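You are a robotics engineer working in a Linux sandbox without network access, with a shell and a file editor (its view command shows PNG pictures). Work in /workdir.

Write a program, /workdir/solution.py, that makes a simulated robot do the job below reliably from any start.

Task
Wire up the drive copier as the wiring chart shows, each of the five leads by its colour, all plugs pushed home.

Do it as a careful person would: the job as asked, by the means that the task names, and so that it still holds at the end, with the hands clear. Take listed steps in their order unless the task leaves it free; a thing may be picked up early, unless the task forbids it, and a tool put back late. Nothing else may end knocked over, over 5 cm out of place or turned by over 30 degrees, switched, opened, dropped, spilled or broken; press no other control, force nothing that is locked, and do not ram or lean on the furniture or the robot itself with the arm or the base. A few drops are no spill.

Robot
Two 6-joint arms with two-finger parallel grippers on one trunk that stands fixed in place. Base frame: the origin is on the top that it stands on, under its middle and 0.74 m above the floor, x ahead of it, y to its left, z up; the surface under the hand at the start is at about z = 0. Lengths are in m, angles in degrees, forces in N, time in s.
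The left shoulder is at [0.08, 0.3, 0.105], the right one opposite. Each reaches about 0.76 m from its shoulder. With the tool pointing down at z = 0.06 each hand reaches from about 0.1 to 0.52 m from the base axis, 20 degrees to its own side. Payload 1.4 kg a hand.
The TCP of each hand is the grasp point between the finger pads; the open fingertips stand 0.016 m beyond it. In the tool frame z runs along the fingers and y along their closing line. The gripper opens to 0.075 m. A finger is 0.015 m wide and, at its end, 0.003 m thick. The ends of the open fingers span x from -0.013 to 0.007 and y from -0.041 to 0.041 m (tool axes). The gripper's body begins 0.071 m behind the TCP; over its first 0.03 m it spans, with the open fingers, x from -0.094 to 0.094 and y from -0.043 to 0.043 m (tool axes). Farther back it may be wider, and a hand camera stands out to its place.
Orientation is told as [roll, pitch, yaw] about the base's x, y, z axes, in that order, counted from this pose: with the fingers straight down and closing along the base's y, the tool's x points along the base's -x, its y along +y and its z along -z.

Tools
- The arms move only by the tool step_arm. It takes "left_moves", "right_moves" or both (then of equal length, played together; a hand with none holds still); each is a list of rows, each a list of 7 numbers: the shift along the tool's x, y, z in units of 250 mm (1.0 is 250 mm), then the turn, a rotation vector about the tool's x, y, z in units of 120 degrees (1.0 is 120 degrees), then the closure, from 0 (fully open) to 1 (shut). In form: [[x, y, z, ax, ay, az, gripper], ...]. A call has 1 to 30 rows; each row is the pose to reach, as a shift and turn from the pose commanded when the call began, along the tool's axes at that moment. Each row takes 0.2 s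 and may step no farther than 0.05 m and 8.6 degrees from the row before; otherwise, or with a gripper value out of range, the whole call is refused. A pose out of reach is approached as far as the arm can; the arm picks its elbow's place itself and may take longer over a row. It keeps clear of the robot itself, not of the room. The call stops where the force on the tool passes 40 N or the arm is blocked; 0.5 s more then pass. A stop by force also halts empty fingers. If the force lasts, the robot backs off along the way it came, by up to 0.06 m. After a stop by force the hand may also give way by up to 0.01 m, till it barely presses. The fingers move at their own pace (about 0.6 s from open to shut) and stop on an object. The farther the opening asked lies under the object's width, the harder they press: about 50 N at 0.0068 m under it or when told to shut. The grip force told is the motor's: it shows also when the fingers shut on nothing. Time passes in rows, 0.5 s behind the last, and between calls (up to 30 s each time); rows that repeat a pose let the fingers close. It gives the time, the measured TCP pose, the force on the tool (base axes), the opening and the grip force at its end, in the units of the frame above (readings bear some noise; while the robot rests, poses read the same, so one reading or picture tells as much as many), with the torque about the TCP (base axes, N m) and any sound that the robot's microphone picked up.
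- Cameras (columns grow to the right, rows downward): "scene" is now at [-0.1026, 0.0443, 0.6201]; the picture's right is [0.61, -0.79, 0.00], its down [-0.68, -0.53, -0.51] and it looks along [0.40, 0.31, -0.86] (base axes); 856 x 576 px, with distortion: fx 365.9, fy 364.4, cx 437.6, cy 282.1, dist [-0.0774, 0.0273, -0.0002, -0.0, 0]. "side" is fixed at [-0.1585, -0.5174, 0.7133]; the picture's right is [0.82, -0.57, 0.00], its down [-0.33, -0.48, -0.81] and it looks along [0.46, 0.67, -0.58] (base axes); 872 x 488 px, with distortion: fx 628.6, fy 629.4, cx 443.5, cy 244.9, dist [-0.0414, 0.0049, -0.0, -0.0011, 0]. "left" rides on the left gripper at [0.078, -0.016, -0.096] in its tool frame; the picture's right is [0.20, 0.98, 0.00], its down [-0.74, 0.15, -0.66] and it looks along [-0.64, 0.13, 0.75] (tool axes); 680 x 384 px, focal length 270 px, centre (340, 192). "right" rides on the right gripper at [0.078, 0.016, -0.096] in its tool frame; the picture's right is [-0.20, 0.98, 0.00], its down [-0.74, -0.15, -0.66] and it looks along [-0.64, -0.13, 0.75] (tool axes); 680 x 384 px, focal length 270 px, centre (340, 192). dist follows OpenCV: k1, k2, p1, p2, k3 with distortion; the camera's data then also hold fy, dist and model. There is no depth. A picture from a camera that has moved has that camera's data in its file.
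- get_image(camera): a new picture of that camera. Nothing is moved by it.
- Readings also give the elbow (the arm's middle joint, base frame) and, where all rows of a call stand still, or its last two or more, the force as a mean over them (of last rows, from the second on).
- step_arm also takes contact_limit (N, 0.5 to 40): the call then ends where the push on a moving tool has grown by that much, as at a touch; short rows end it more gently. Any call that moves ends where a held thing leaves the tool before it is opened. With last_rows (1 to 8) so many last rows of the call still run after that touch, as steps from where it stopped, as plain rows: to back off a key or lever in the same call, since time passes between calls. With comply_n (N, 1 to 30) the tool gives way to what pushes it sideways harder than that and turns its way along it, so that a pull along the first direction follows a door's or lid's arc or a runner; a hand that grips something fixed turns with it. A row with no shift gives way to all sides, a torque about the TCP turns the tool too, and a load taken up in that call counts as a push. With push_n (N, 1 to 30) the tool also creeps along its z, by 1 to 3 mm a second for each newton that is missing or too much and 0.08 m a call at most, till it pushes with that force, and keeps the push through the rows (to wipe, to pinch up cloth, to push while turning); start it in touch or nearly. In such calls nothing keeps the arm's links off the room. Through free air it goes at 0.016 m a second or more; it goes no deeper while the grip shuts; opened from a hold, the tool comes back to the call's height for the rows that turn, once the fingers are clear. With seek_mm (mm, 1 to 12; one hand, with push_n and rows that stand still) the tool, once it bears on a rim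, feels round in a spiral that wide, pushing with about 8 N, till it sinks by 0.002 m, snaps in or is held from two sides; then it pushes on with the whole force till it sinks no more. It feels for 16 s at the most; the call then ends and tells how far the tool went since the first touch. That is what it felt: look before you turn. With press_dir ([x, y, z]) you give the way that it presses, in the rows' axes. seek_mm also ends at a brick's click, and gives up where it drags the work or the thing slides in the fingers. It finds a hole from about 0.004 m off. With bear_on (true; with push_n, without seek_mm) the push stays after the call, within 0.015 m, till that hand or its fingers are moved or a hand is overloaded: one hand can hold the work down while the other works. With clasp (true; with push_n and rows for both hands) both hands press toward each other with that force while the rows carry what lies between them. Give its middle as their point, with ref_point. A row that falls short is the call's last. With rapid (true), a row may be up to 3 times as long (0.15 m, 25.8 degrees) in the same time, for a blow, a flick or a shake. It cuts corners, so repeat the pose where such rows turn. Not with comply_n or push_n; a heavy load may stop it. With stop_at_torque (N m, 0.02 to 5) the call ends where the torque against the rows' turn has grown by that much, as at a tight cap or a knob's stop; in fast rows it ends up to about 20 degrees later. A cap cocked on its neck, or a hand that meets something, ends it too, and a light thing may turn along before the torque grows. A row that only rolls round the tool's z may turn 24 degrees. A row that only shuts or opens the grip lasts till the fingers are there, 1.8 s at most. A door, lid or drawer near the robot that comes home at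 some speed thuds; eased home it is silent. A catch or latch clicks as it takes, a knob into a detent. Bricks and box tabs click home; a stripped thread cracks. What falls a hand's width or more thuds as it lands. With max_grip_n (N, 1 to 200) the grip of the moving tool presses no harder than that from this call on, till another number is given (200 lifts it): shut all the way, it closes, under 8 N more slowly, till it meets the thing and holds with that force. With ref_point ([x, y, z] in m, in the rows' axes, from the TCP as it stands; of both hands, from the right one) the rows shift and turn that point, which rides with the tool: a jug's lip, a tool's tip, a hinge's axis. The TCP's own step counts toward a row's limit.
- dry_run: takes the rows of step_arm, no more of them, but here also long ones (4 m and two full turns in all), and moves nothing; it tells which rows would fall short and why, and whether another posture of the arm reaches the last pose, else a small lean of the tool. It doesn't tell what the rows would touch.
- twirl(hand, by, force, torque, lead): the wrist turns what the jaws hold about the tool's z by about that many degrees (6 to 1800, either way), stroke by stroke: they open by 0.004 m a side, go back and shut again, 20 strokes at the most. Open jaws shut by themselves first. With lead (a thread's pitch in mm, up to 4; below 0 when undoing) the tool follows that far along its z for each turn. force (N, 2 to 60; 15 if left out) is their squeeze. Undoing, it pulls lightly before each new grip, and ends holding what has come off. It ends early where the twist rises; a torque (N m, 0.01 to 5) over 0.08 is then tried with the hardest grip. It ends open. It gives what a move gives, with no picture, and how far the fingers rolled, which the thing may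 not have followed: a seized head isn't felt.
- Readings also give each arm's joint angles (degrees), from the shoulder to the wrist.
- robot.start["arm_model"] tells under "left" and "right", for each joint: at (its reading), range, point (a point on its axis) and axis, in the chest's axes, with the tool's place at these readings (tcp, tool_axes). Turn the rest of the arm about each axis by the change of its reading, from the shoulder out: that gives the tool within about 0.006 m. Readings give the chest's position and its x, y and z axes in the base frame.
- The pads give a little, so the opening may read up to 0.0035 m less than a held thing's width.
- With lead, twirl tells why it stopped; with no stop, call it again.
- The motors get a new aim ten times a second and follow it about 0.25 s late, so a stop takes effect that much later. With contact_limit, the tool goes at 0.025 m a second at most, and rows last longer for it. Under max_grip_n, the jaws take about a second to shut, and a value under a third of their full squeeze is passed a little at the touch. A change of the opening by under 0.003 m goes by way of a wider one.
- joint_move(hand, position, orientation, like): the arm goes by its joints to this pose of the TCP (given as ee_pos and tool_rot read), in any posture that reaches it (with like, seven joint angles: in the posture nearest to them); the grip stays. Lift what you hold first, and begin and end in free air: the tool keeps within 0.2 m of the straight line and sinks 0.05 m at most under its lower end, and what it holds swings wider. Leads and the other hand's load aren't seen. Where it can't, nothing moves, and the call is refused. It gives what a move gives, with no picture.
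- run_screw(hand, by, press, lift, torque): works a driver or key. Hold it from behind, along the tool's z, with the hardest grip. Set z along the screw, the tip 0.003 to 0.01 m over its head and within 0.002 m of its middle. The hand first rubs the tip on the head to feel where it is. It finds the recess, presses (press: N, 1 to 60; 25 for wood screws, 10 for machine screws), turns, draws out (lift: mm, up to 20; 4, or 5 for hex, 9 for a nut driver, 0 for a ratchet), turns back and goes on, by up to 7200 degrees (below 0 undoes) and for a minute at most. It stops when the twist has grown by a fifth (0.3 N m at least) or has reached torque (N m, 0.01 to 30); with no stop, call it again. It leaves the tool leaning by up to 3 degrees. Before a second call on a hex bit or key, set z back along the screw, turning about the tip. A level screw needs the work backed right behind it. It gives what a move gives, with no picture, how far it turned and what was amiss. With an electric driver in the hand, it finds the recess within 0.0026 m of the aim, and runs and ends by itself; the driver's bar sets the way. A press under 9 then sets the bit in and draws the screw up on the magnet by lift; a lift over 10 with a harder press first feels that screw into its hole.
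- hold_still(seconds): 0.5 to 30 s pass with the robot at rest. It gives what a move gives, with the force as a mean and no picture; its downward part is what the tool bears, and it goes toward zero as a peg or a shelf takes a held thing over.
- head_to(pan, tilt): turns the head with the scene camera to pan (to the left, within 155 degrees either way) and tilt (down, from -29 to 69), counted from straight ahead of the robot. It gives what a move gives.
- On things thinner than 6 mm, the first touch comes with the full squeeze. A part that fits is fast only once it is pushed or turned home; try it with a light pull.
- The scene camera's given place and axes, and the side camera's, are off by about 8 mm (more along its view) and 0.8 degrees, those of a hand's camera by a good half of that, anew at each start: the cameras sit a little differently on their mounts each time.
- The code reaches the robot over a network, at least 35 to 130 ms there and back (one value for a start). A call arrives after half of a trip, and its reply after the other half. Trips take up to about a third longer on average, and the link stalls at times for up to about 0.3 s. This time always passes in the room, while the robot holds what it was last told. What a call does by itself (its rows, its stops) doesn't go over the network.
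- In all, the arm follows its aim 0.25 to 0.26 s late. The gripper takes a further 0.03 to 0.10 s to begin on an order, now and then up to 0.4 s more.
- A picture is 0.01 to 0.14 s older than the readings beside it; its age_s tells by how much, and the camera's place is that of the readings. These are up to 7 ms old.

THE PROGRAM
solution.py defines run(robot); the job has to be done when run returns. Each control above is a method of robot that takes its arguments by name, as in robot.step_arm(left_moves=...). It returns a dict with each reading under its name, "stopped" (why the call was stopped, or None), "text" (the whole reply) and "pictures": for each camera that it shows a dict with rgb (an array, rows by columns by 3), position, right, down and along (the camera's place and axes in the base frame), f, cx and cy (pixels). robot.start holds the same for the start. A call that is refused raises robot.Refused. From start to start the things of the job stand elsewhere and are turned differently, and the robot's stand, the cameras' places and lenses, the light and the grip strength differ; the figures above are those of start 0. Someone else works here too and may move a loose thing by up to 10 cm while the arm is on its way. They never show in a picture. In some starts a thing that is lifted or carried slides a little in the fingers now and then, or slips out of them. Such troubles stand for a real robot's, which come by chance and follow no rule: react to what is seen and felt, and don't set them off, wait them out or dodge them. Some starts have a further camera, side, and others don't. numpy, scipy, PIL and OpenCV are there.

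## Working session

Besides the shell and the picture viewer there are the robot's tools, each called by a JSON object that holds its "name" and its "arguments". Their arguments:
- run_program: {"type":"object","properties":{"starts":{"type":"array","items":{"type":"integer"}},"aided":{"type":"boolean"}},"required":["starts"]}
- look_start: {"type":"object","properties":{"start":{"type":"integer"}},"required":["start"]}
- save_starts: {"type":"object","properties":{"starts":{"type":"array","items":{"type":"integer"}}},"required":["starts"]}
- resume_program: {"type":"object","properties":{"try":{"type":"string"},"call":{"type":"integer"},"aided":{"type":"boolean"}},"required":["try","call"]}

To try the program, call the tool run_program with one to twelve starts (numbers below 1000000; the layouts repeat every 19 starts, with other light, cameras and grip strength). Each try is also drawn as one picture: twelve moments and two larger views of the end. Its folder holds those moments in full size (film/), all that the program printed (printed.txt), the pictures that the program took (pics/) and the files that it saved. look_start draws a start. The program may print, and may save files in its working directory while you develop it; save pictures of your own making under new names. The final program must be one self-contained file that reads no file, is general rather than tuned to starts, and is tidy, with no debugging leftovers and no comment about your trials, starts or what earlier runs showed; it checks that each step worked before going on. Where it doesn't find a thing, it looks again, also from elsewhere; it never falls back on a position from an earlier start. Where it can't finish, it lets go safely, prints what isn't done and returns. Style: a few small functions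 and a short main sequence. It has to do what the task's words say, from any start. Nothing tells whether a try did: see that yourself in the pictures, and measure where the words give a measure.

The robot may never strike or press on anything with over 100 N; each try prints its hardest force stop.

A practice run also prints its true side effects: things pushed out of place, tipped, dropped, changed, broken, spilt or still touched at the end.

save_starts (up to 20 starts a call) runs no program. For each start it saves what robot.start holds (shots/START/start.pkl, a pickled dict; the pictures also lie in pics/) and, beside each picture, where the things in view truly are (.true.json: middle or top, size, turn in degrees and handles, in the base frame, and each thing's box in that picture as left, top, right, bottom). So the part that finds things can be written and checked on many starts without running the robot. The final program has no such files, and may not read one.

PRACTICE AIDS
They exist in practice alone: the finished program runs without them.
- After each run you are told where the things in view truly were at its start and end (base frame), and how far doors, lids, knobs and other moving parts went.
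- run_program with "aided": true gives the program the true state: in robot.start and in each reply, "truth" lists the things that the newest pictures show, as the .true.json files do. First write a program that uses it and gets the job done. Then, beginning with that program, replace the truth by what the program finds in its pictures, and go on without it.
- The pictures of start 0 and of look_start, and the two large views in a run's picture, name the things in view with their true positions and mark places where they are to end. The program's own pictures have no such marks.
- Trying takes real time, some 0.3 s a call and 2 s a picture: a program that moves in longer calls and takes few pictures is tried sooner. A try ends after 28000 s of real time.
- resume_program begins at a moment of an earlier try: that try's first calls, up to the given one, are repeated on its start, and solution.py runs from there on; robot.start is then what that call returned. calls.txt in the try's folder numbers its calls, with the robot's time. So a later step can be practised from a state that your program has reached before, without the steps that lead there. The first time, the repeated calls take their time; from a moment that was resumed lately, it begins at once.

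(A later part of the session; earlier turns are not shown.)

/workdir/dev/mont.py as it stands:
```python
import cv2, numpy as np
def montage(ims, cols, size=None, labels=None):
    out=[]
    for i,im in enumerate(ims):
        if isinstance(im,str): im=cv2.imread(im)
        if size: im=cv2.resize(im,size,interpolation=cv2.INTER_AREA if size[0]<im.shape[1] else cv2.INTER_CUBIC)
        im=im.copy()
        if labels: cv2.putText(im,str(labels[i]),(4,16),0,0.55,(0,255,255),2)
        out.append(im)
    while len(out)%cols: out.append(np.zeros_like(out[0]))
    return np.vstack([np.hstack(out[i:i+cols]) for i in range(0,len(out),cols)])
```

View /workdir/view/a.png

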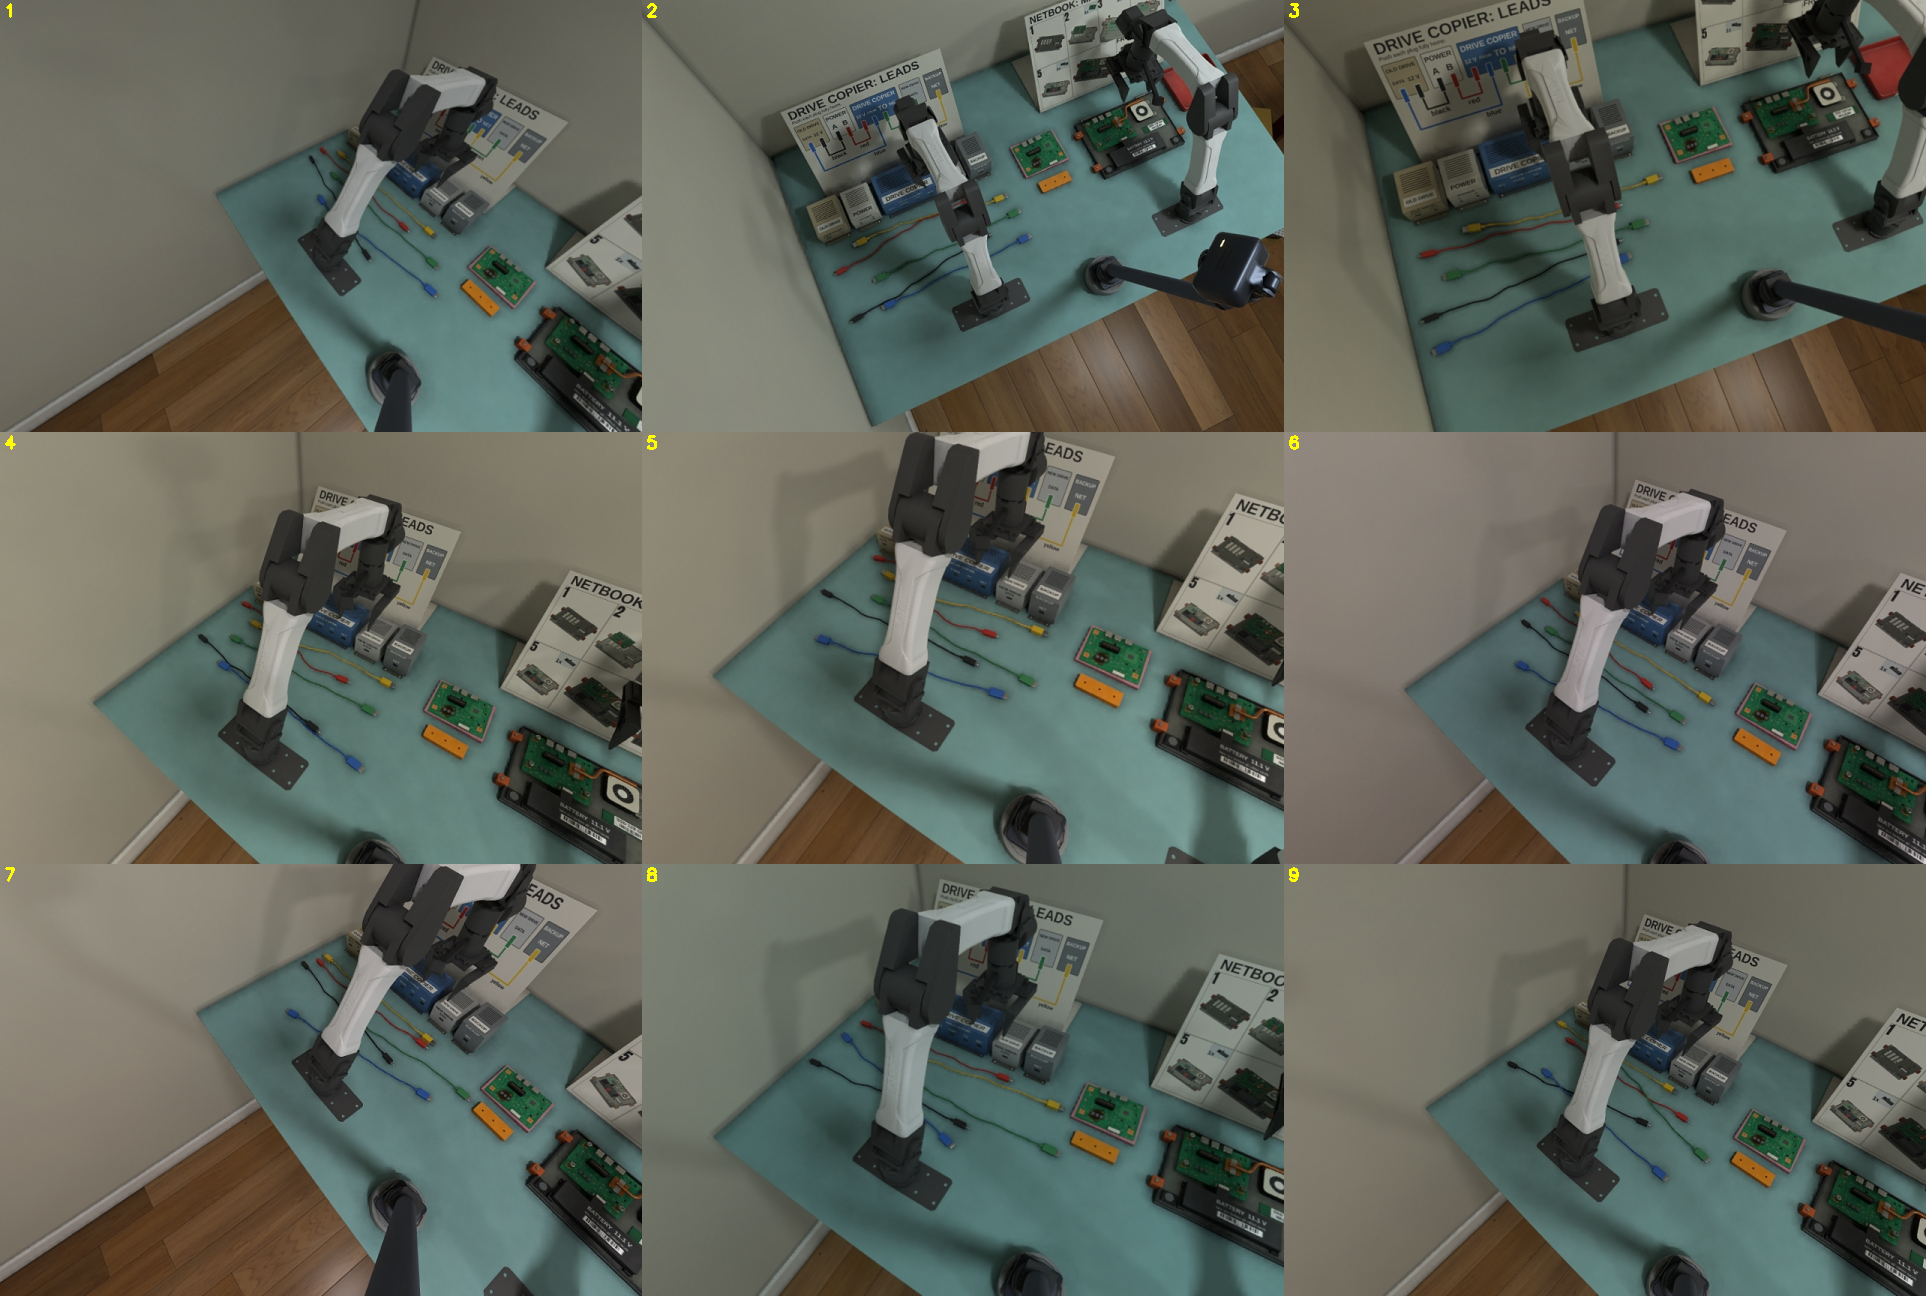

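View /workdir/view/b.png

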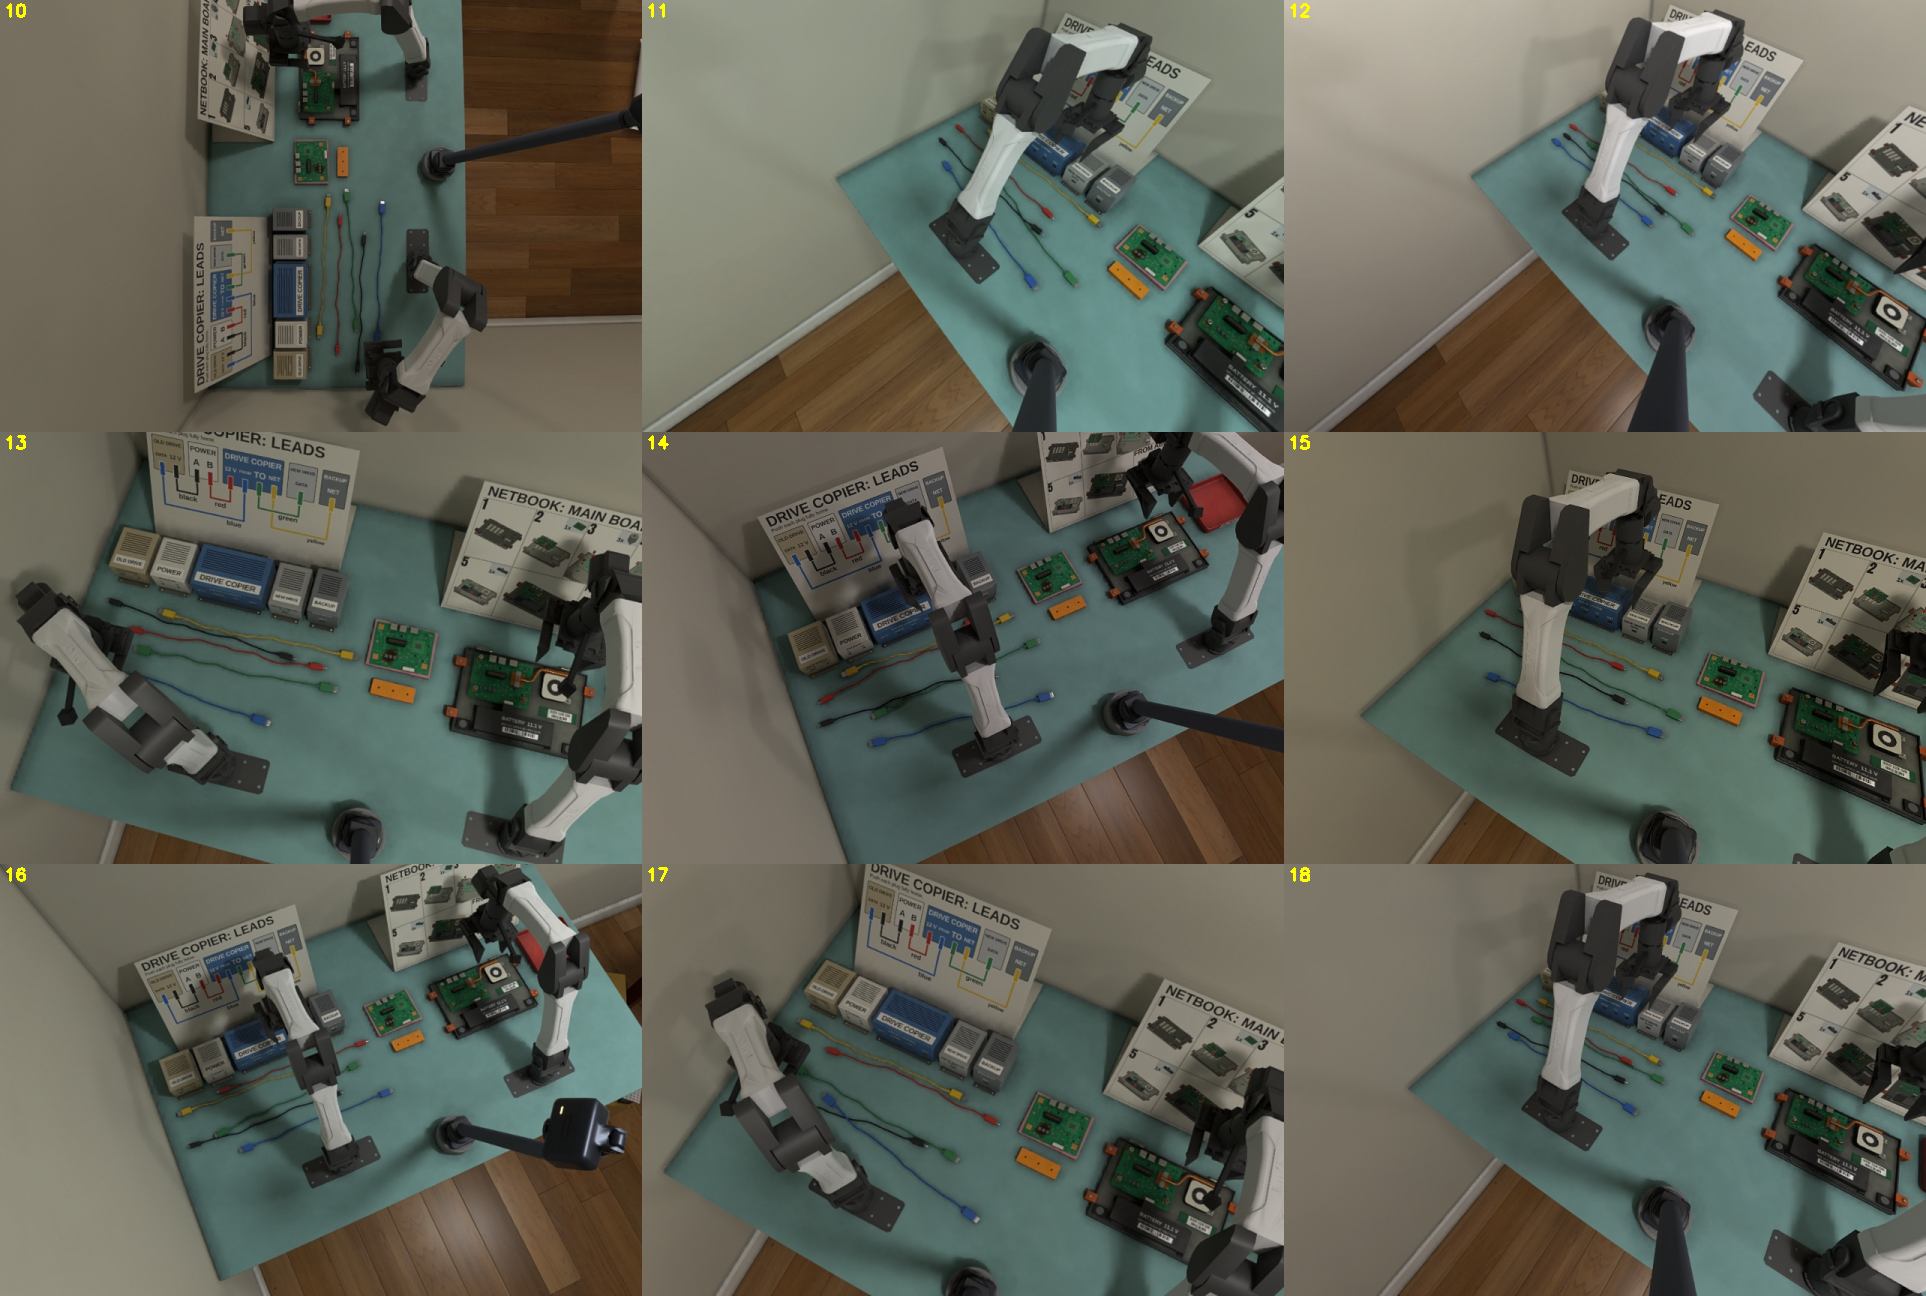

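```bash
cd /workdir; python3 -c "
import sys,pickle,json,glob; sys.path.insert(0,'dev')
from mont import *
for i in range(19):
    s=pickle.load(open(f'shots/{i}/start.pkl','rb'))
    p=s['pictures']
    print(i,s['left_ee_pos'],s['left_tool_rot'],s.get('head pan, tilt'),list(p),'scene',p['scene']['position'],p['scene']['rgb'].shape,p['scene']['f'],'| left',p['left']['rgb'].shape,p['left']['f'],p['left'].get('dist'))
for i in range(19):
    th={}
    for f in glob.glob(f'shots/{i}/pics/*.true.json'):
        for t in json.load(open(f))['things']:
            th[(t['name'],tuple(t['centre']))]=t
    print(i,' '.join('%s(%.0f,%.0f,%.0f|%d)'%(k[0][:3],k[1][0]*1e3,k[1][1]*1e3,k[1][2]*1e3,t['yaw']) for k,t in sorted(th.items()) if 'lead' not in k[0]))
a=cv2.imread('shots/13/pics/000_scene.png'); b=cv2.imread('shots/17/pics/000_scene.png'); print(a.shape,b.shape)
h,w=a.shape[:2]; A=cv2.resize(a[:int(h*.5),int(w*.15):int(w*.6)],(1000,750),interpolation=cv2.INTER_CUBIC)
h,w=b.shape[:2]; B=cv2.resize(b[:int(h*.55),int(w*.22):int(w*.67)],(1000,750),interpolation=cv2.INTER_CUBIC)
cv2.imwrite('view/a.png',np.hstack([A,B]))
"
```

```text
0 [0.3962, 0.2953, 0.1178] [-0.4, 1.1, 0.2] [37.7, 59.5] ['scene', 'right', 'left', 'side'] scene [-0.1026  0.0443  0.6201] (576, 856, 3) 365.9 | left (384, 680, 3) 270.4 None
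1 [0.3968, 0.2952, 0.1133] [-0.4, 1.0, 0.0] [53.2, 54.2] ['scene', 'right', 'left', 'side'] scene [-0.1127  0.0632  0.6271] (576, 856, 3) 351.7 | left (384, 680, 3) 270.4 None
2 [0.3979, 0.2947, 0.1128] [-0.5, 0.6, 0.0] None ['scene', 'right', 'left', 'side'] scene [-0.1051  0.4171  1.4246] (576, 856, 3) 731.1 | left (384, 680, 3) 270.4 None
3 [0.3978, 0.2949, 0.1049] [-0.5, 0.8, 0.1] None ['scene', 'right', 'left', 'side'] scene [-0.0821  0.3629  1.0811] (576, 856, 3) 708.7 | left (384, 680, 3) 270.4 None
4 [0.3978, 0.2952, 0.1124] [-0.5, 0.7, 0.1] [35.3, 49.2] ['scene', 'right', 'left', 'side'] scene [-0.0909  0.0489  0.6344] (576, 856, 3) 419.7 | left (384, 680, 3) 270.4 None
5 [0.3976, 0.2952, 0.107] [-0.4, 0.8, 0.1] [31.8, 56.4] ['scene', 'right', 'left', 'side'] scene [-0.095   0.0403  0.6242] (576, 856, 3) 455.3 | left (384, 680, 3) 270.4 None
6 [0.3981, 0.2951, 0.1126] [-0.5, 0.7, 0.0] [39.1, 48.4] ['scene', 'right', 'left', 'side'] scene [-0.0938  0.0539  0.6355] (576, 856, 3) 440.4 | left (384, 680, 3) 270.4 None
7 [0.3966, 0.2955, 0.112] [-0.4, 0.9, 0.2] [52.5, 62.8] ['scene', 'right', 'left', 'side'] scene [-0.1185  0.0542  0.6161] (576, 856, 3) 383.3 | left (384, 680, 3) 270.4 None
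8 [0.3957, 0.2956, 0.1126] [-0.5, 1.3, 0.2] [30.9, 51.5] ['scene', 'right', 'left', 'side'] scene [-0.0895  0.0421  0.6309] (576, 856, 3) 468.1 | left (384, 680, 3) 270.4 None
9 [0.3976, 0.2952, 0.1205] [-0.4, 0.8, 0.1] [40.1, 50.5] ['scene', 'right', 'left', 'side'] scene [-0.0964  0.0536  0.6323] (576, 856, 3) 410.4 | left (384, 680, 3) 270.4 None
10 [0.1611, 0.5422, 0.1158] [0.7, 0.0, 0.4] None ['scene', 'right', 'left', 'side'] scene [0.3548 0.1678 1.1326] (576, 856, 3) 494.6 | left (384, 680, 3) 270.4 None
11 [0.3983, 0.2957, 0.1152] [-0.4, 0.6, 0.1] [50.8, 58.2] ['scene', 'right', 'left', 'side'] scene [-0.113   0.0576  0.6218] (576, 856, 3) 380.9 | left (384, 680, 3) 270.4 None
12 [0.3964, 0.2949, 0.1171] [-0.5, 1.1, 0.1] [45.5, 59.5] ['scene', 'right', 'left', 'side'] scene [-0.1091  0.0517  0.6201] (576, 856, 3) 350.4 | left (384, 680, 3) 270.4 None
13 [0.1603, 0.5426, 0.1126] [0.9, 0.3, 0.4] None ['scene', 'right', 'left', 'side'] scene [0.0431 0.0723 1.1181] (576, 856, 3) 731.1 | left (384, 680, 3) 270.4 None
14 [0.3979, 0.2951, 0.1183] [-0.4, 0.8, 0.1] None ['scene', 'right', 'left', 'side'] scene [-0.0302  0.4026  1.0772] (576, 856, 3) 623.8 | left (384, 680, 3) 270.4 None
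15 [0.3959, 0.2953, 0.1244] [-0.5, 1.3, 0.1] [28.1, 50.7] ['scene', 'right', 'left', 'side'] scene [-0.0868  0.0391  0.632 ] (576, 856, 3) 431.3 | left (384, 680, 3) 270.4 None
16 [0.3971, 0.2952, 0.1061] [-0.4, 0.6, 0.1] None ['scene', 'right', 'left', 'side'] scene [-0.1268  0.4108  1.4254] (576, 856, 3) 731.1 | left (384, 680, 3) 270.4 None
17 [0.1609, 0.5418, 0.121] [0.7, 0.1, 0.2] None ['scene', 'right', 'left', 'side'] scene [0.0091 0.004  1.1   ] (576, 856, 3) 705.0 | left (384, 680, 3) 270.4 None
18 [0.3976, 0.2948, 0.1131] [-0.4, 0.8, -0.1] [33.4, 58.3] ['scene', 'right', 'left', 'side'] scene [-0.0982  0.0408  0.6217] (576, 856, 3) 376.2 | left (384, 680, 3) 270.4 None
0 bla(176,235,6|168) bla(235,624,6|-3) blu(179,515,5|2) blu(196,121,5|-178) gre(239,74,5|180) gre(282,463,5|-18) knu(336,-272,20|-90) red(317,652,6|4) red(345,258,6|-176) yel(312,542,7|5) yel(343,147,7|-175)
1 bla(148,248,6|171) bla(237,632,6|-12) blu(161,469,5|-8) blu(211,82,5|-175) gre(253,523,5|3) gre(270,129,5|-177) knu(336,-272,20|-90) red(290,251,6|179) red(294,646,6|-1) yel(333,592,7|0) yel(336,196,7|-179)
2 bla(172,630,6|8) bla(228,239,6|-172) blu(170,540,5|2) blu(182,146,5|-178) gre(246,533,5|2) gre(258,140,5|-178) knu(336,-272,20|-90) red(306,623,6|5) red(346,232,6|-180) yel(313,155,7|177) yel(359,546,7|4)
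3 bla(185,649,6|4) bla(210,255,6|-176) blu(121,640,5|8) blu(172,250,5|-172) gre(232,190,5|176) gre(256,584,5|-4) knu(336,-272,20|-90) red(286,229,6|176) red(317,622,6|-4) yel(317,125,7|-179) yel(339,520,7|-8)
4 bla(160,243,6|175) bla(193,636,6|-5) blu(144,129,5|175) blu(164,522,5|1) gre(245,561,5|3) gre(266,167,5|-177) knu(336,-272,20|-90) red(301,260,6|-172) red(360,638,6|2) yel(316,559,7|0) yel(353,168,7|-178)
5 bla(203,642,6|2) bla(219,248,6|-178) blu(100,550,5|12) blu(184,165,5|-168) gre(240,127,5|178) gre(253,521,5|-2) knu(336,-272,20|-90) red(301,247,6|-172) red(363,613,6|15) yel(327,551,7|-6) yel(362,159,7|-177)
6 bla(222,232,6|178) bla(233,626,6|-2) blu(132,525,5|9) blu(191,135,5|-171) gre(250,160,5|179) gre(258,554,5|-1) knu(336,-272,20|-90) red(279,260,6|173) red(329,651,6|-7) yel(329,134,7|177) yel(349,529,7|-3)
7 bla(218,257,6|176) bla(249,651,6|-4) blu(115,518,5|15) blu(218,138,5|-165) gre(262,467,5|-21) gre(293,81,5|-176) knu(336,-272,20|-90) red(291,631,6|-4) red(317,238,6|-174) yel(322,633,7|2) yel(339,237,7|-178)
8 bla(169,646,6|5) bla(204,254,6|-179) blu(158,261,5|164) blu(271,638,5|-18) gre(240,465,5|-1) gre(243,71,5|-179) knu(336,-272,20|-90) red(333,627,6|3) red(357,233,6|-177) yel(313,498,7|4) yel(343,103,7|-176)
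9 bla(144,635,6|13) bla(232,250,6|-167) blu(156,146,5|175) blu(187,539,5|-5) gre(251,100,5|171) gre(335,482,5|-3) knu(336,-272,20|-90) red(305,185,6|179) red(315,579,6|-1) yel(350,654,7|1) yel(358,258,7|-179)
10 bla(227,233,6|177) bla(246,627,6|-3) blu(171,137,5|178) blu(185,531,5|-2) gre(250,494,5|4) gre(279,101,5|-176) knu(336,-272,20|-90) red(300,174,6|179) red(307,568,6|-1) yel(336,116,7|176) yel(362,512,7|-4)
11 bla(226,217,6|-175) bla(226,612,6|-1) blu(121,133,5|172) blu(177,523,5|-8) gre(195,82,5|175) gre(270,467,5|-11) knu(336,-272,20|-90) red(282,233,6|177) red(302,627,6|-3) yel(358,144,7|179) yel(364,540,7|-1)
12 bla(218,604,6|0) bla(220,210,6|-180) blu(170,214,5|179) blu(178,608,5|-1) gre(227,125,5|177) gre(250,518,5|-3) knu(336,-272,20|-90) red(261,623,6|4) red(289,229,6|-176) yel(360,152,7|180) yel(360,548,7|0)
13 bla(311,227,6|179) bla(338,620,6|-4) blu(168,245,5|175) blu(204,637,5|-5) gre(250,522,5|2) gre(267,129,5|-178) knu(336,-272,20|-90) red(289,553,6|2) red(305,160,6|-173) yel(341,498,7|-3) yel(344,102,7|-178)
14 bla(212,247,6|162) bla(271,635,6|-4) blu(116,152,5|171) blu(180,540,5|-9) gre(240,512,5|1) gre(246,118,5|178) knu(336,-272,20|-90) red(325,617,6|6) red(362,229,6|-160) yel(332,147,7|-178) yel(363,541,7|2)
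15 bla(217,201,6|180) bla(220,595,6|0) blu(131,490,5|8) blu(183,100,5|-172) gre(239,81,5|178) gre(255,474,5|-2) knu(336,-272,20|-90) red(290,640,6|1) red(295,245,6|-179) yel(315,159,7|176) yel(342,554,7|-4)
16 bla(231,240,6|177) bla(254,634,6|-6) blu(182,117,5|179) blu(192,511,5|-1) gre(256,556,7|5) gre(287,164,5|-174) knu(336,-272,20|-90) red(339,116,6|176) red(365,510,6|-4) yel(303,238,7|162) yel(349,628,7|-1)
17 bla(170,631,6|7) bla(217,240,6|-173) blu(134,76,5|170) blu(211,462,5|-15) gre(224,169,5|176) gre(243,562,5|-3) knu(336,-272,20|-90) red(315,519,6|9) red(333,126,6|179) yel(345,614,7|1) yel(350,218,7|-179)
18 bla(200,630,6|3) bla(223,237,6|-177) blu(167,175,5|177) blu(187,568,5|-3) gre(270,551,5|1) gre(277,157,5|-178) knu(336,-272,20|-90) red(282,253,6|178) red(300,647,6|-3) yel(323,191,7|178) yel(337,586,7|-2)
(576, 856, 3) (576, 856, 3)
```

View /workdir/view/a.png

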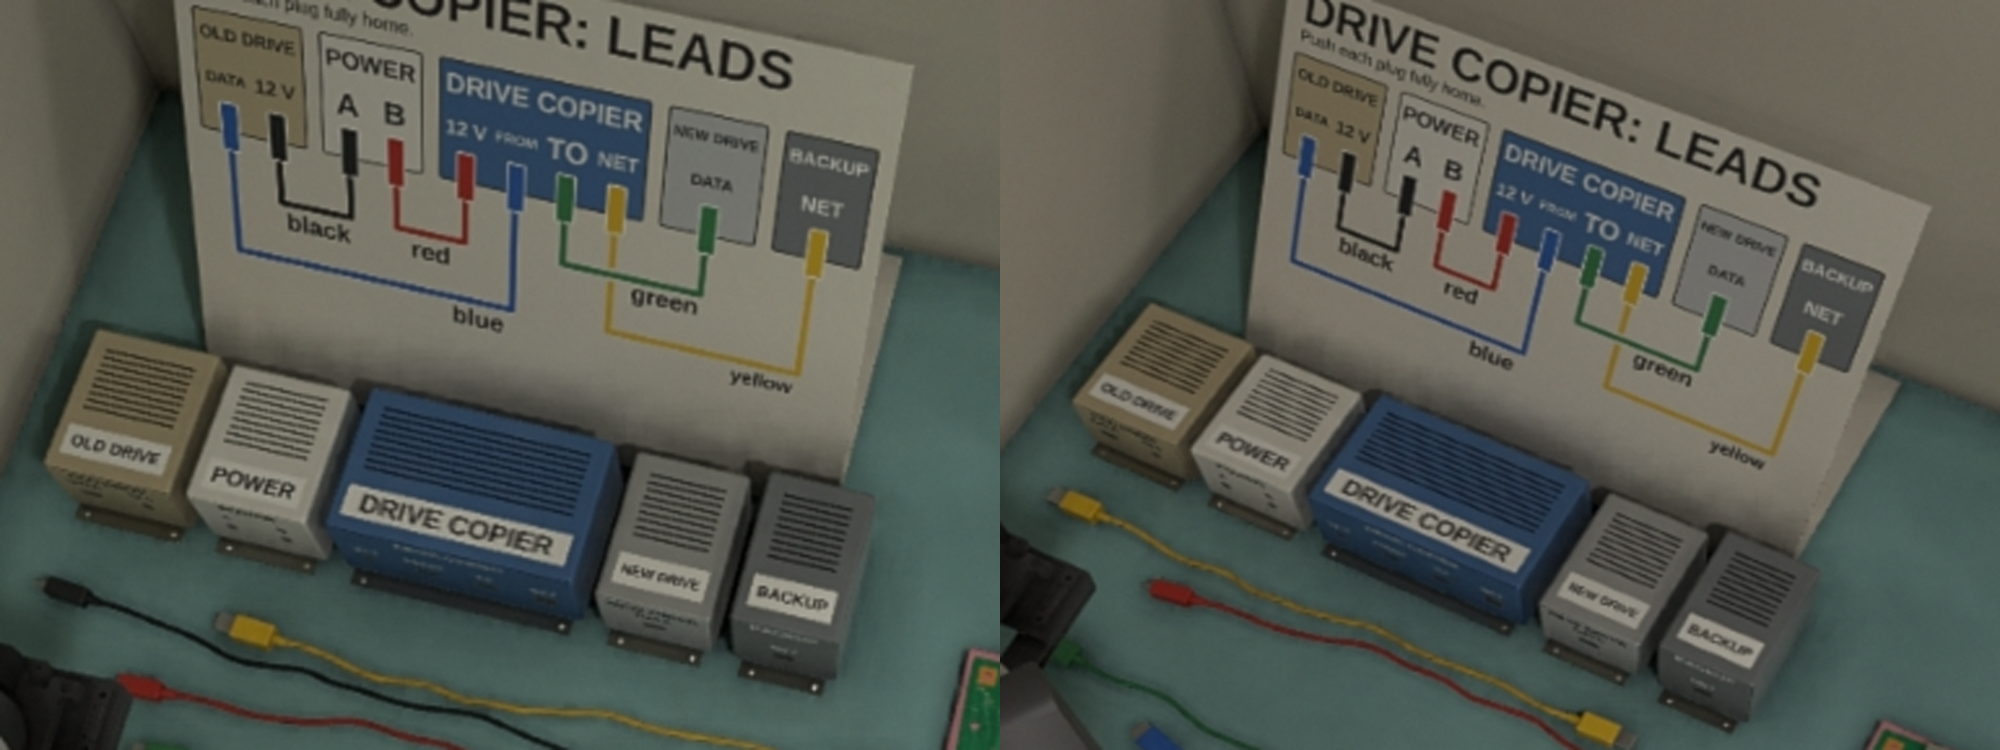

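```bash
cd /workdir; python3 -c "
import sys; sys.path.insert(0,'dev')
from mont import *
L=[0,1,2,3,4,5,6,7,8,9,10,11]
cv2.imwrite('view/a.png',montage([f'shots/{i}/pics/000_left.png' for i in L],3,(680,384),L))
"
```

```text
(no output)
```

View /workdir/view/a.png

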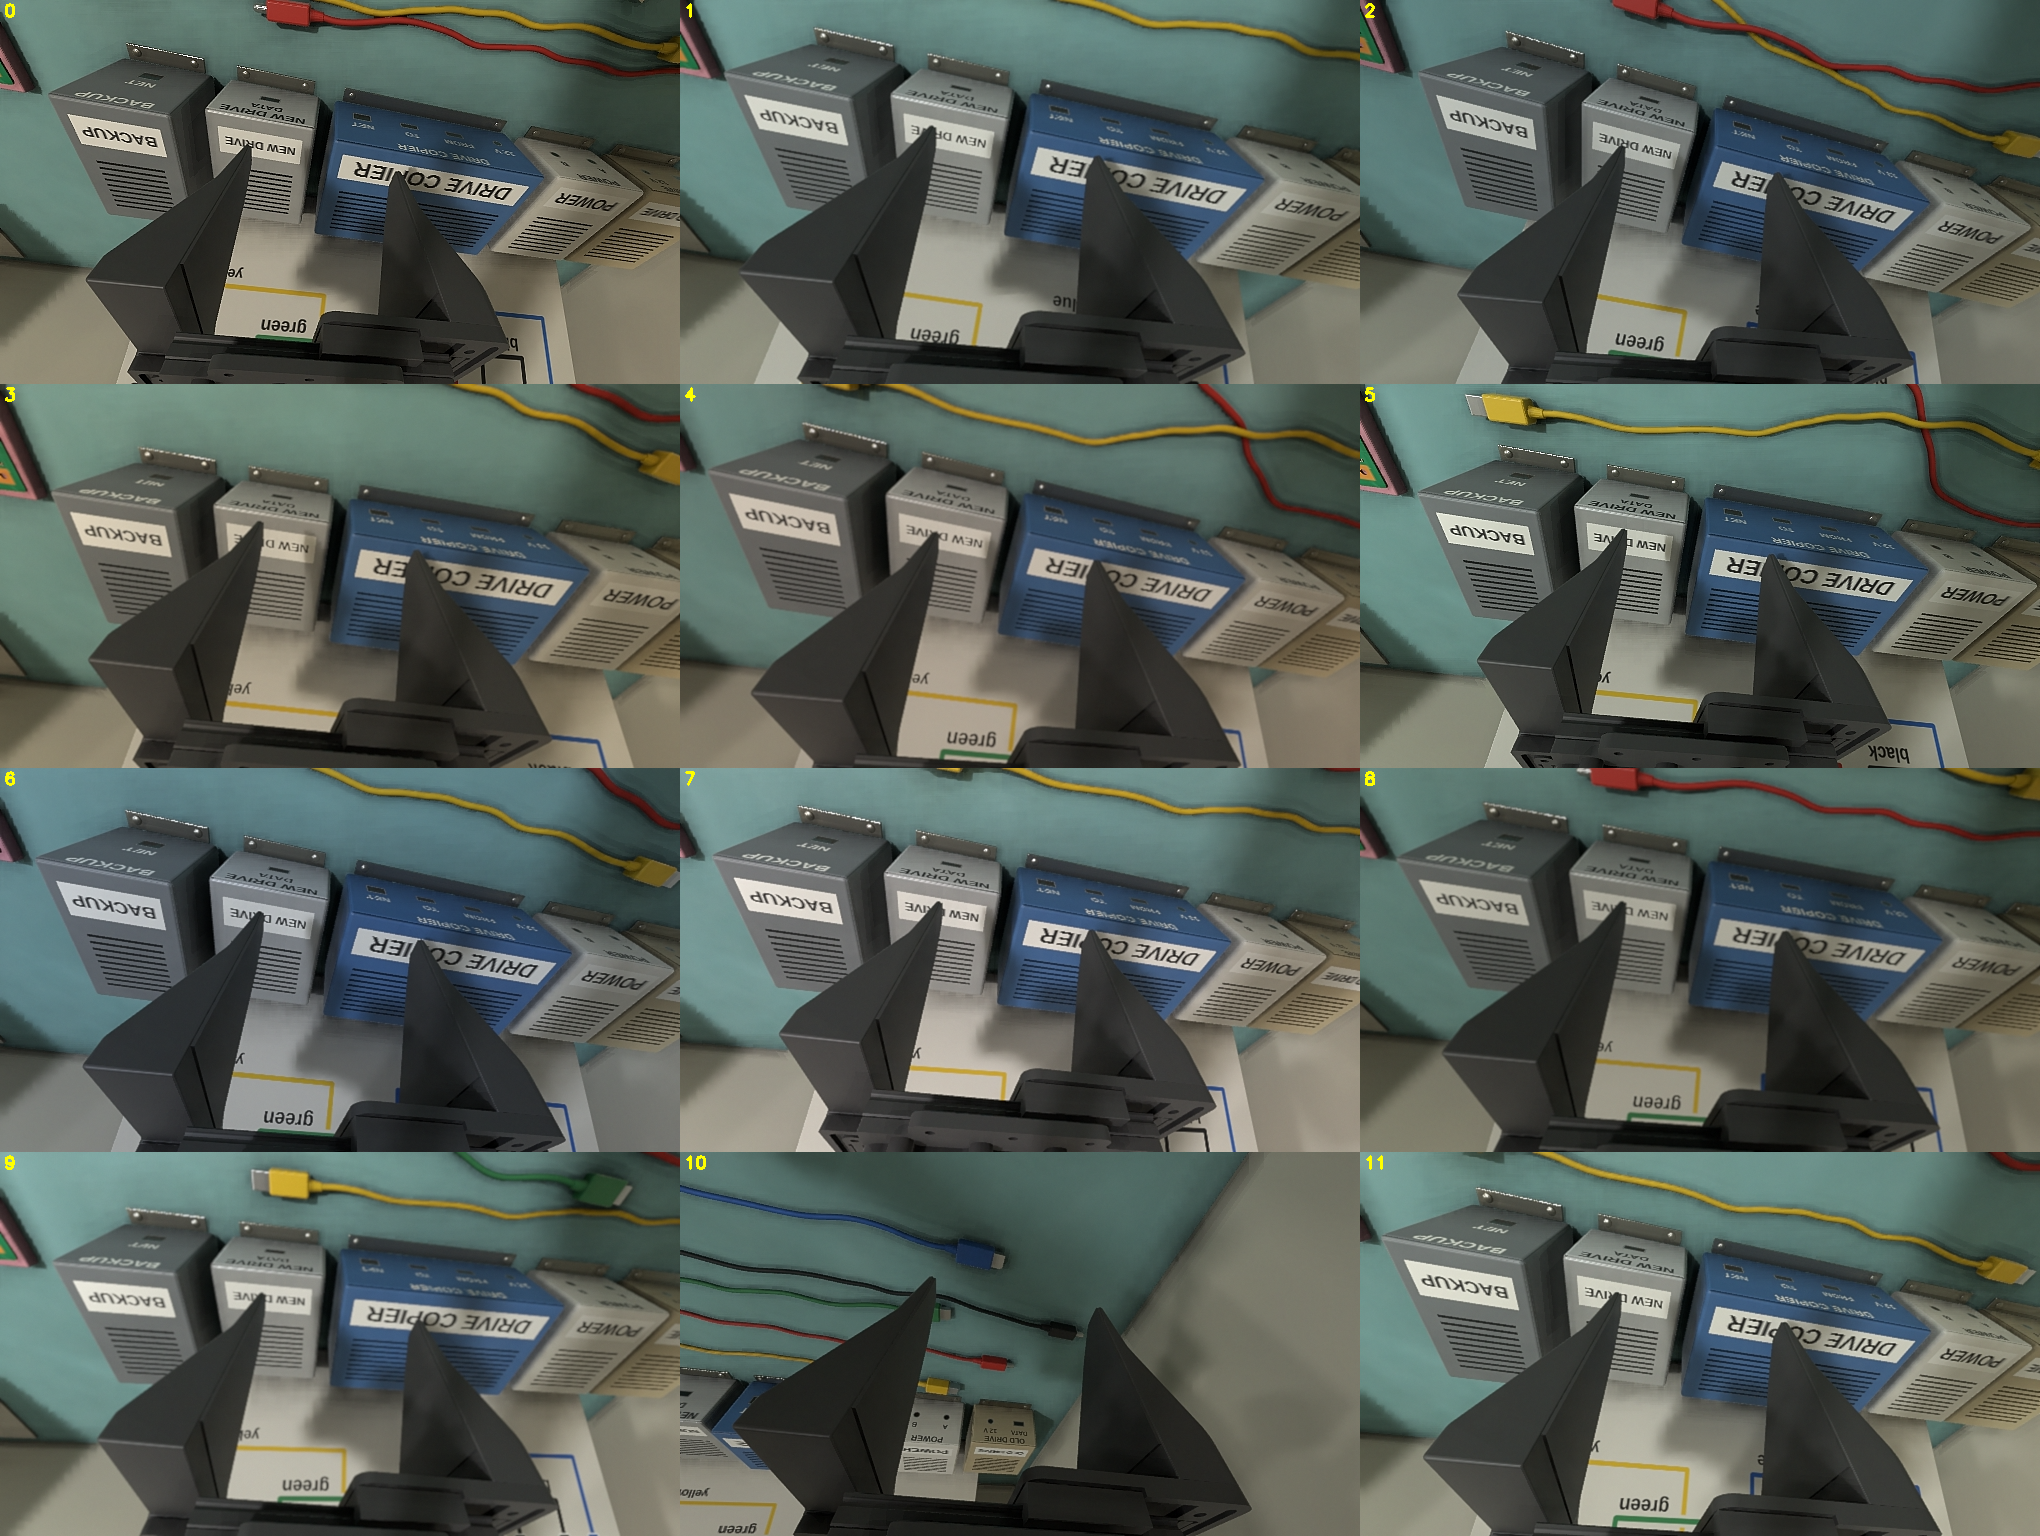

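```bash
cd /workdir; cat > solution.py <<'E'
import numpy as np, pickle, time, os
from scipy.spatial.transform import Rotation as Rot
R0=np.diag([-1.,1,-1])
def rot(rpy): return Rot.from_euler('xyz',rpy,degrees=True).as_matrix()@R0
def run(robot):
    print(os.getcwd())
    log=[robot.start]
    st={'r':robot.start}
    def pose(): return np.array(st['r']['left_ee_pos']),rot(st['r']['left_tool_rot'])
    cmd=list(pose())
    def go(p,rpy,g=0,step=0.03):
        p0,Ra=cmd; Rb=rot(rpy)
        d=Ra.T@(np.array(p)-p0); w=Rot.from_matrix(Ra.T@Rb).as_rotvec(degrees=True)
        n=int(max(1,np.ceil(np.linalg.norm(d)/step),np.ceil(np.linalg.norm(w)/8)))
        rows=[list(d*k/n/0.25)+list(w*k/n/120)+[g] for k in range(1,n+1)]
        t=time.time()
        r=robot.step_arm(left_moves=rows); st['r']=r
        t1=time.time()
        cmd[:]=[np.array(p),Rb]
        print('go',p,rpy,'->',r['left_ee_pos'],r['left_tool_rot'],r['left_contact_force'],r['stopped'],round(t1-t,2),type(r['pictures']),list(r['pictures']))
        im=robot.get_image(camera='left')
        print('  img',round(time.time()-t1,2),list(im.keys()) if len(log)==1 else '')
        if len(log)==1: print(r['text']); print(im['text']); print(im.get('truth'))
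        log.append({'cmd':(p,rpy,g),'move':{k:v for k,v in r.items() if k!='pictures'},'img':{k:(v if k!='pictures' else {c:dict(q) for c,q in v.items()}) for k,v in im.items()}})
    go([0.3,0.3,0.16],[0,0,0])
    for y in (0.2,0.3,0.4,0.5,0.58):
        go([0.27,y,0.12],[0,0,0])
    for y in (0.6,0.53,0.45,0.38,0.28,0.2):
        go([0.35,y,0.05],[0,0,0])
    for y in (0.2,0.3,0.4,0.5,0.58):
        go([0.33,y,0.07],[0,-25,0])
    go([0.25,0.5,0.12],[0,0,45])
    go([0.25,0.55,0.08],[0,0,90])
    go([0.25,0.3,0.12],[0,0,0],0.5)
    go([0.25,0.2,0.08],[0,0,-90],0.8)
    go([0.25,0.2,0.12],[0,0,-45],1)
    go([0.25,0.4,0.2],[0,0,0],1)
    go([0.22,0.4,0.2],[0,20,0],1)
    pickle.dump(log,open('log.pkl','wb'))
E
```

```text
(no output)
```

{"name": "run_program", "arguments": {"starts": [0], "aided": true}}

```text
start 0: the program ran to its end; ended at 38 s after 48 calls; force stops 0; side effects: none; picture: runs/002_start0/film.png
truly, at the start (base frame, m): yellow network lead middle [0.327, 0.345, 0.003]; yellow network plug middle [0.312, 0.542, 0.007], turned 5.0 degrees; yellow network plug middle [0.343, 0.147, 0.007], turned -175.0 degrees; red power lead middle [0.332, 0.455, 0.003]; red power plug middle [0.317, 0.652, 0.006], turned 4.0 degrees; red power plug middle [0.345, 0.258, 0.006], turned -176.0 degrees; green data lead middle [0.246, 0.27, 0.003]; green data plug middle [0.282, 0.463, 0.005], turned -18.0 degrees; green data plug middle [0.239, 0.074, 0.005], turned 180.0 degrees; black power lead middle [0.213, 0.428, 0.004]; black power plug middle [0.235, 0.624, 0.006], turned -3.0 degrees; black power plug middle [0.176, 0.235, 0.006], turned 168.0 degrees; blue data lead middle [0.188, 0.318, 0.003]; blue data plug middle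 [0.179, 0.515, 0.005], turned 2.0 degrees; blue data plug middle [0.196, 0.121, 0.005], turned -178.0 degrees; knurled board screw middle [0.336, -0.272, 0.02], turned -90.0 degrees
truly, at the end (base frame, m): yellow network lead middle [0.327, 0.345, 0.003]; yellow network plug middle [0.312, 0.542, 0.007], turned 5.0 degrees; yellow network plug middle [0.343, 0.147, 0.007], turned -175.0 degrees; red power lead middle [0.332, 0.455, 0.003]; red power plug middle [0.317, 0.652, 0.006], turned 4.0 degrees; red power plug middle [0.345, 0.258, 0.006], turned -176.0 degrees; green data lead middle [0.246, 0.27, 0.003]; green data plug middle [0.282, 0.463, 0.005], turned -18.0 degrees; green data plug middle [0.239, 0.074, 0.005], turned 180.0 degrees; black power lead middle [0.213, 0.428, 0.004]; black power plug middle [0.235, 0.624, 0.006], turned -3.0 degrees; black power plug middle [0.176, 0.235, 0.006], turned 168.0 degrees; blue data lead middle [0.188, 0.318, 0.003]; blue data plug middle [0.196, 0.121, 0.005], turned -178.0 degrees; knurled board screw middle [0.336, -0.272, 0.02], turned -90.0 degrees; new board middle [0.366, -0.22, 0.021], turned -90.0 degrees
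 [0.6, 0.0, 0.4] None 1.11 <class 'dict'> []
  img 0.73 
go [0.35, 0.6, 0.05] [0, 0, 0] -> [0.3465, 0.6012, 0.0532] [0.2, 0.5, -0.3] [-3.3, -2.0, -0.5] None 1.37 <class 'dict'> []
  img 0.9 
go [0.35, 0.53, 0.05] [0, 0, 0] -> [0.3482, 0.5327, 0.0473] [-0.1, 0.8, -0.3] [2.3, 2.3, 0.7] None 0.97 <class 'dict'> []
  img 1.24 
go [0.35, 0.45, 0.05] [0, 0, 0] -> [0.3477, 0.4529, 0.0493] [-0.1, 0.8, -0.3] [3.1, 2.1, 0.2] None 0.97 <class 'dict'> []
  img 0.74 
go [0.35, 0.38, 0.05] [0, 0, 0] -> [0.3475, 0.3818, 0.0483] [-0.2, 0.8, -0.3] [2.7, 0.5, -0.6] None 1.05 <class 'dict'> []
  img 0.81 
go [0.35, 0.28, 0.05] [0, 0, 0] -> [0.3494, 0.2788, 0.0479] [-0.2, 0.8, -0.3] [0.2, -0.6, 0.4] None 1.15 <class 'dict'> []
  img 0.8 
go [0.35, 0.2, 0.05] [0, 0, 0] -> [0.3482, 0.2005, 0.0499] [-0.5, 0.0, -0.3] [-3.1, 2.3, -1.0] None 1.01 <class 'dict'> []
  img 1.14 
go [0.33, 0.2, 0.07] [0, -25, 0] -> [0.3309, 0.1998, 0.0692] [-0.1, -24.5, -0.2] [1.6, -1.0, 0.8] None 1.06 <class 'dict'> []
  img 0.93 
go [0.33, 0.3, 0.07] [0, -25, 0] -> [0.3303, 0.2997, 0.0697] [0.2, -24.7, 0.0] [1.2, -1.0, -0.2] None 1.13 <class 'dict'> []
  img 0.73 
go [0.33, 0.4, 0.07] [0, -25, 0] -> [0.3281, 0.3989, 0.0686] [0.4, -25.0, 0.1] [-2.0, -0.7, -0.9] None 1.09 <class 'dict'> []
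  img 0.79 
go [0.33, 0.5, 0.07] [0, -25, 0] -> [0.3278, 0.4984, 0.0699] [0.5, -24.9, -0.1] [-1.4, -2.6, -1.4] None 1.13 <class 'dict'> []
  img 1.25 
go [0.33, 0.58, 0.07] [0, -25, 0] -> [0.3282, 0.5776, 0.0695] [0.5, -24.8, -0.1] [-2.7, -3.3, -1.0] None 0.97 <class 'dict'> []
  img 0.7 
go [0.25, 0.5, 0.12] [0, 0, 45] -> [0.2485, 0.4994, 0.115] [-0.1, 1.0, 44.6] [-1.1, -1.4, -1.9] None 1.43 <class 'dict'> []
  img 0.78 
go [0.25, 0.55, 0.08] [0, 0, 90] -> [0.2489, 0.5476, 0.0824] [-0.1, -0.1, 89.1] [-1.0, -0.7, 0.9] None 1.46 <class 'dict'> []
  img 1.22 
go [0.25, 0.3, 0.12] [0, 0, 0] -> [0.2514, 0.3, 0.1182] [-0.2, 0.1, 0.8] [1.1, 0.6, -0.5] None 2.51 <class 'dict'> []
  img 0.79 
go [0.25, 0.2, 0.08] [0, 0, -90] -> [0.2499, 0.2003, 0.0835] [0.2, -0.3, -89.0] [1.5, 0.3, 1.4] None 2.11 <class 'dict'> []
  img 1.81 
go [0.25, 0.2, 0.12] [0, 0, -45] -> [0.2485, 0.1996, 0.1185] [-0.1, 0.0, -45.5] [-0.6, -0.8, -0.1] None 1.55 <class 'dict'> []
  img 0.83 
go [0.25, 0.4, 0.2] [0, 0, 0] -> [0.2481, 0.3435, 0.1761] [0.3, 0.0, -12.2] [-0.9, 0.1, -0.6] None 1.4 <class 'dict'> []
  img 0.78 
go [0.22, 0.4, 0.2] [0, 20, 0] -> [0.2485, 0.344, 0.1756] [0.3, 0.2, -12.3] [-0.3, -1.2, -0.9] None 0.73 <class 'dict'> []
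  img 0.7
```

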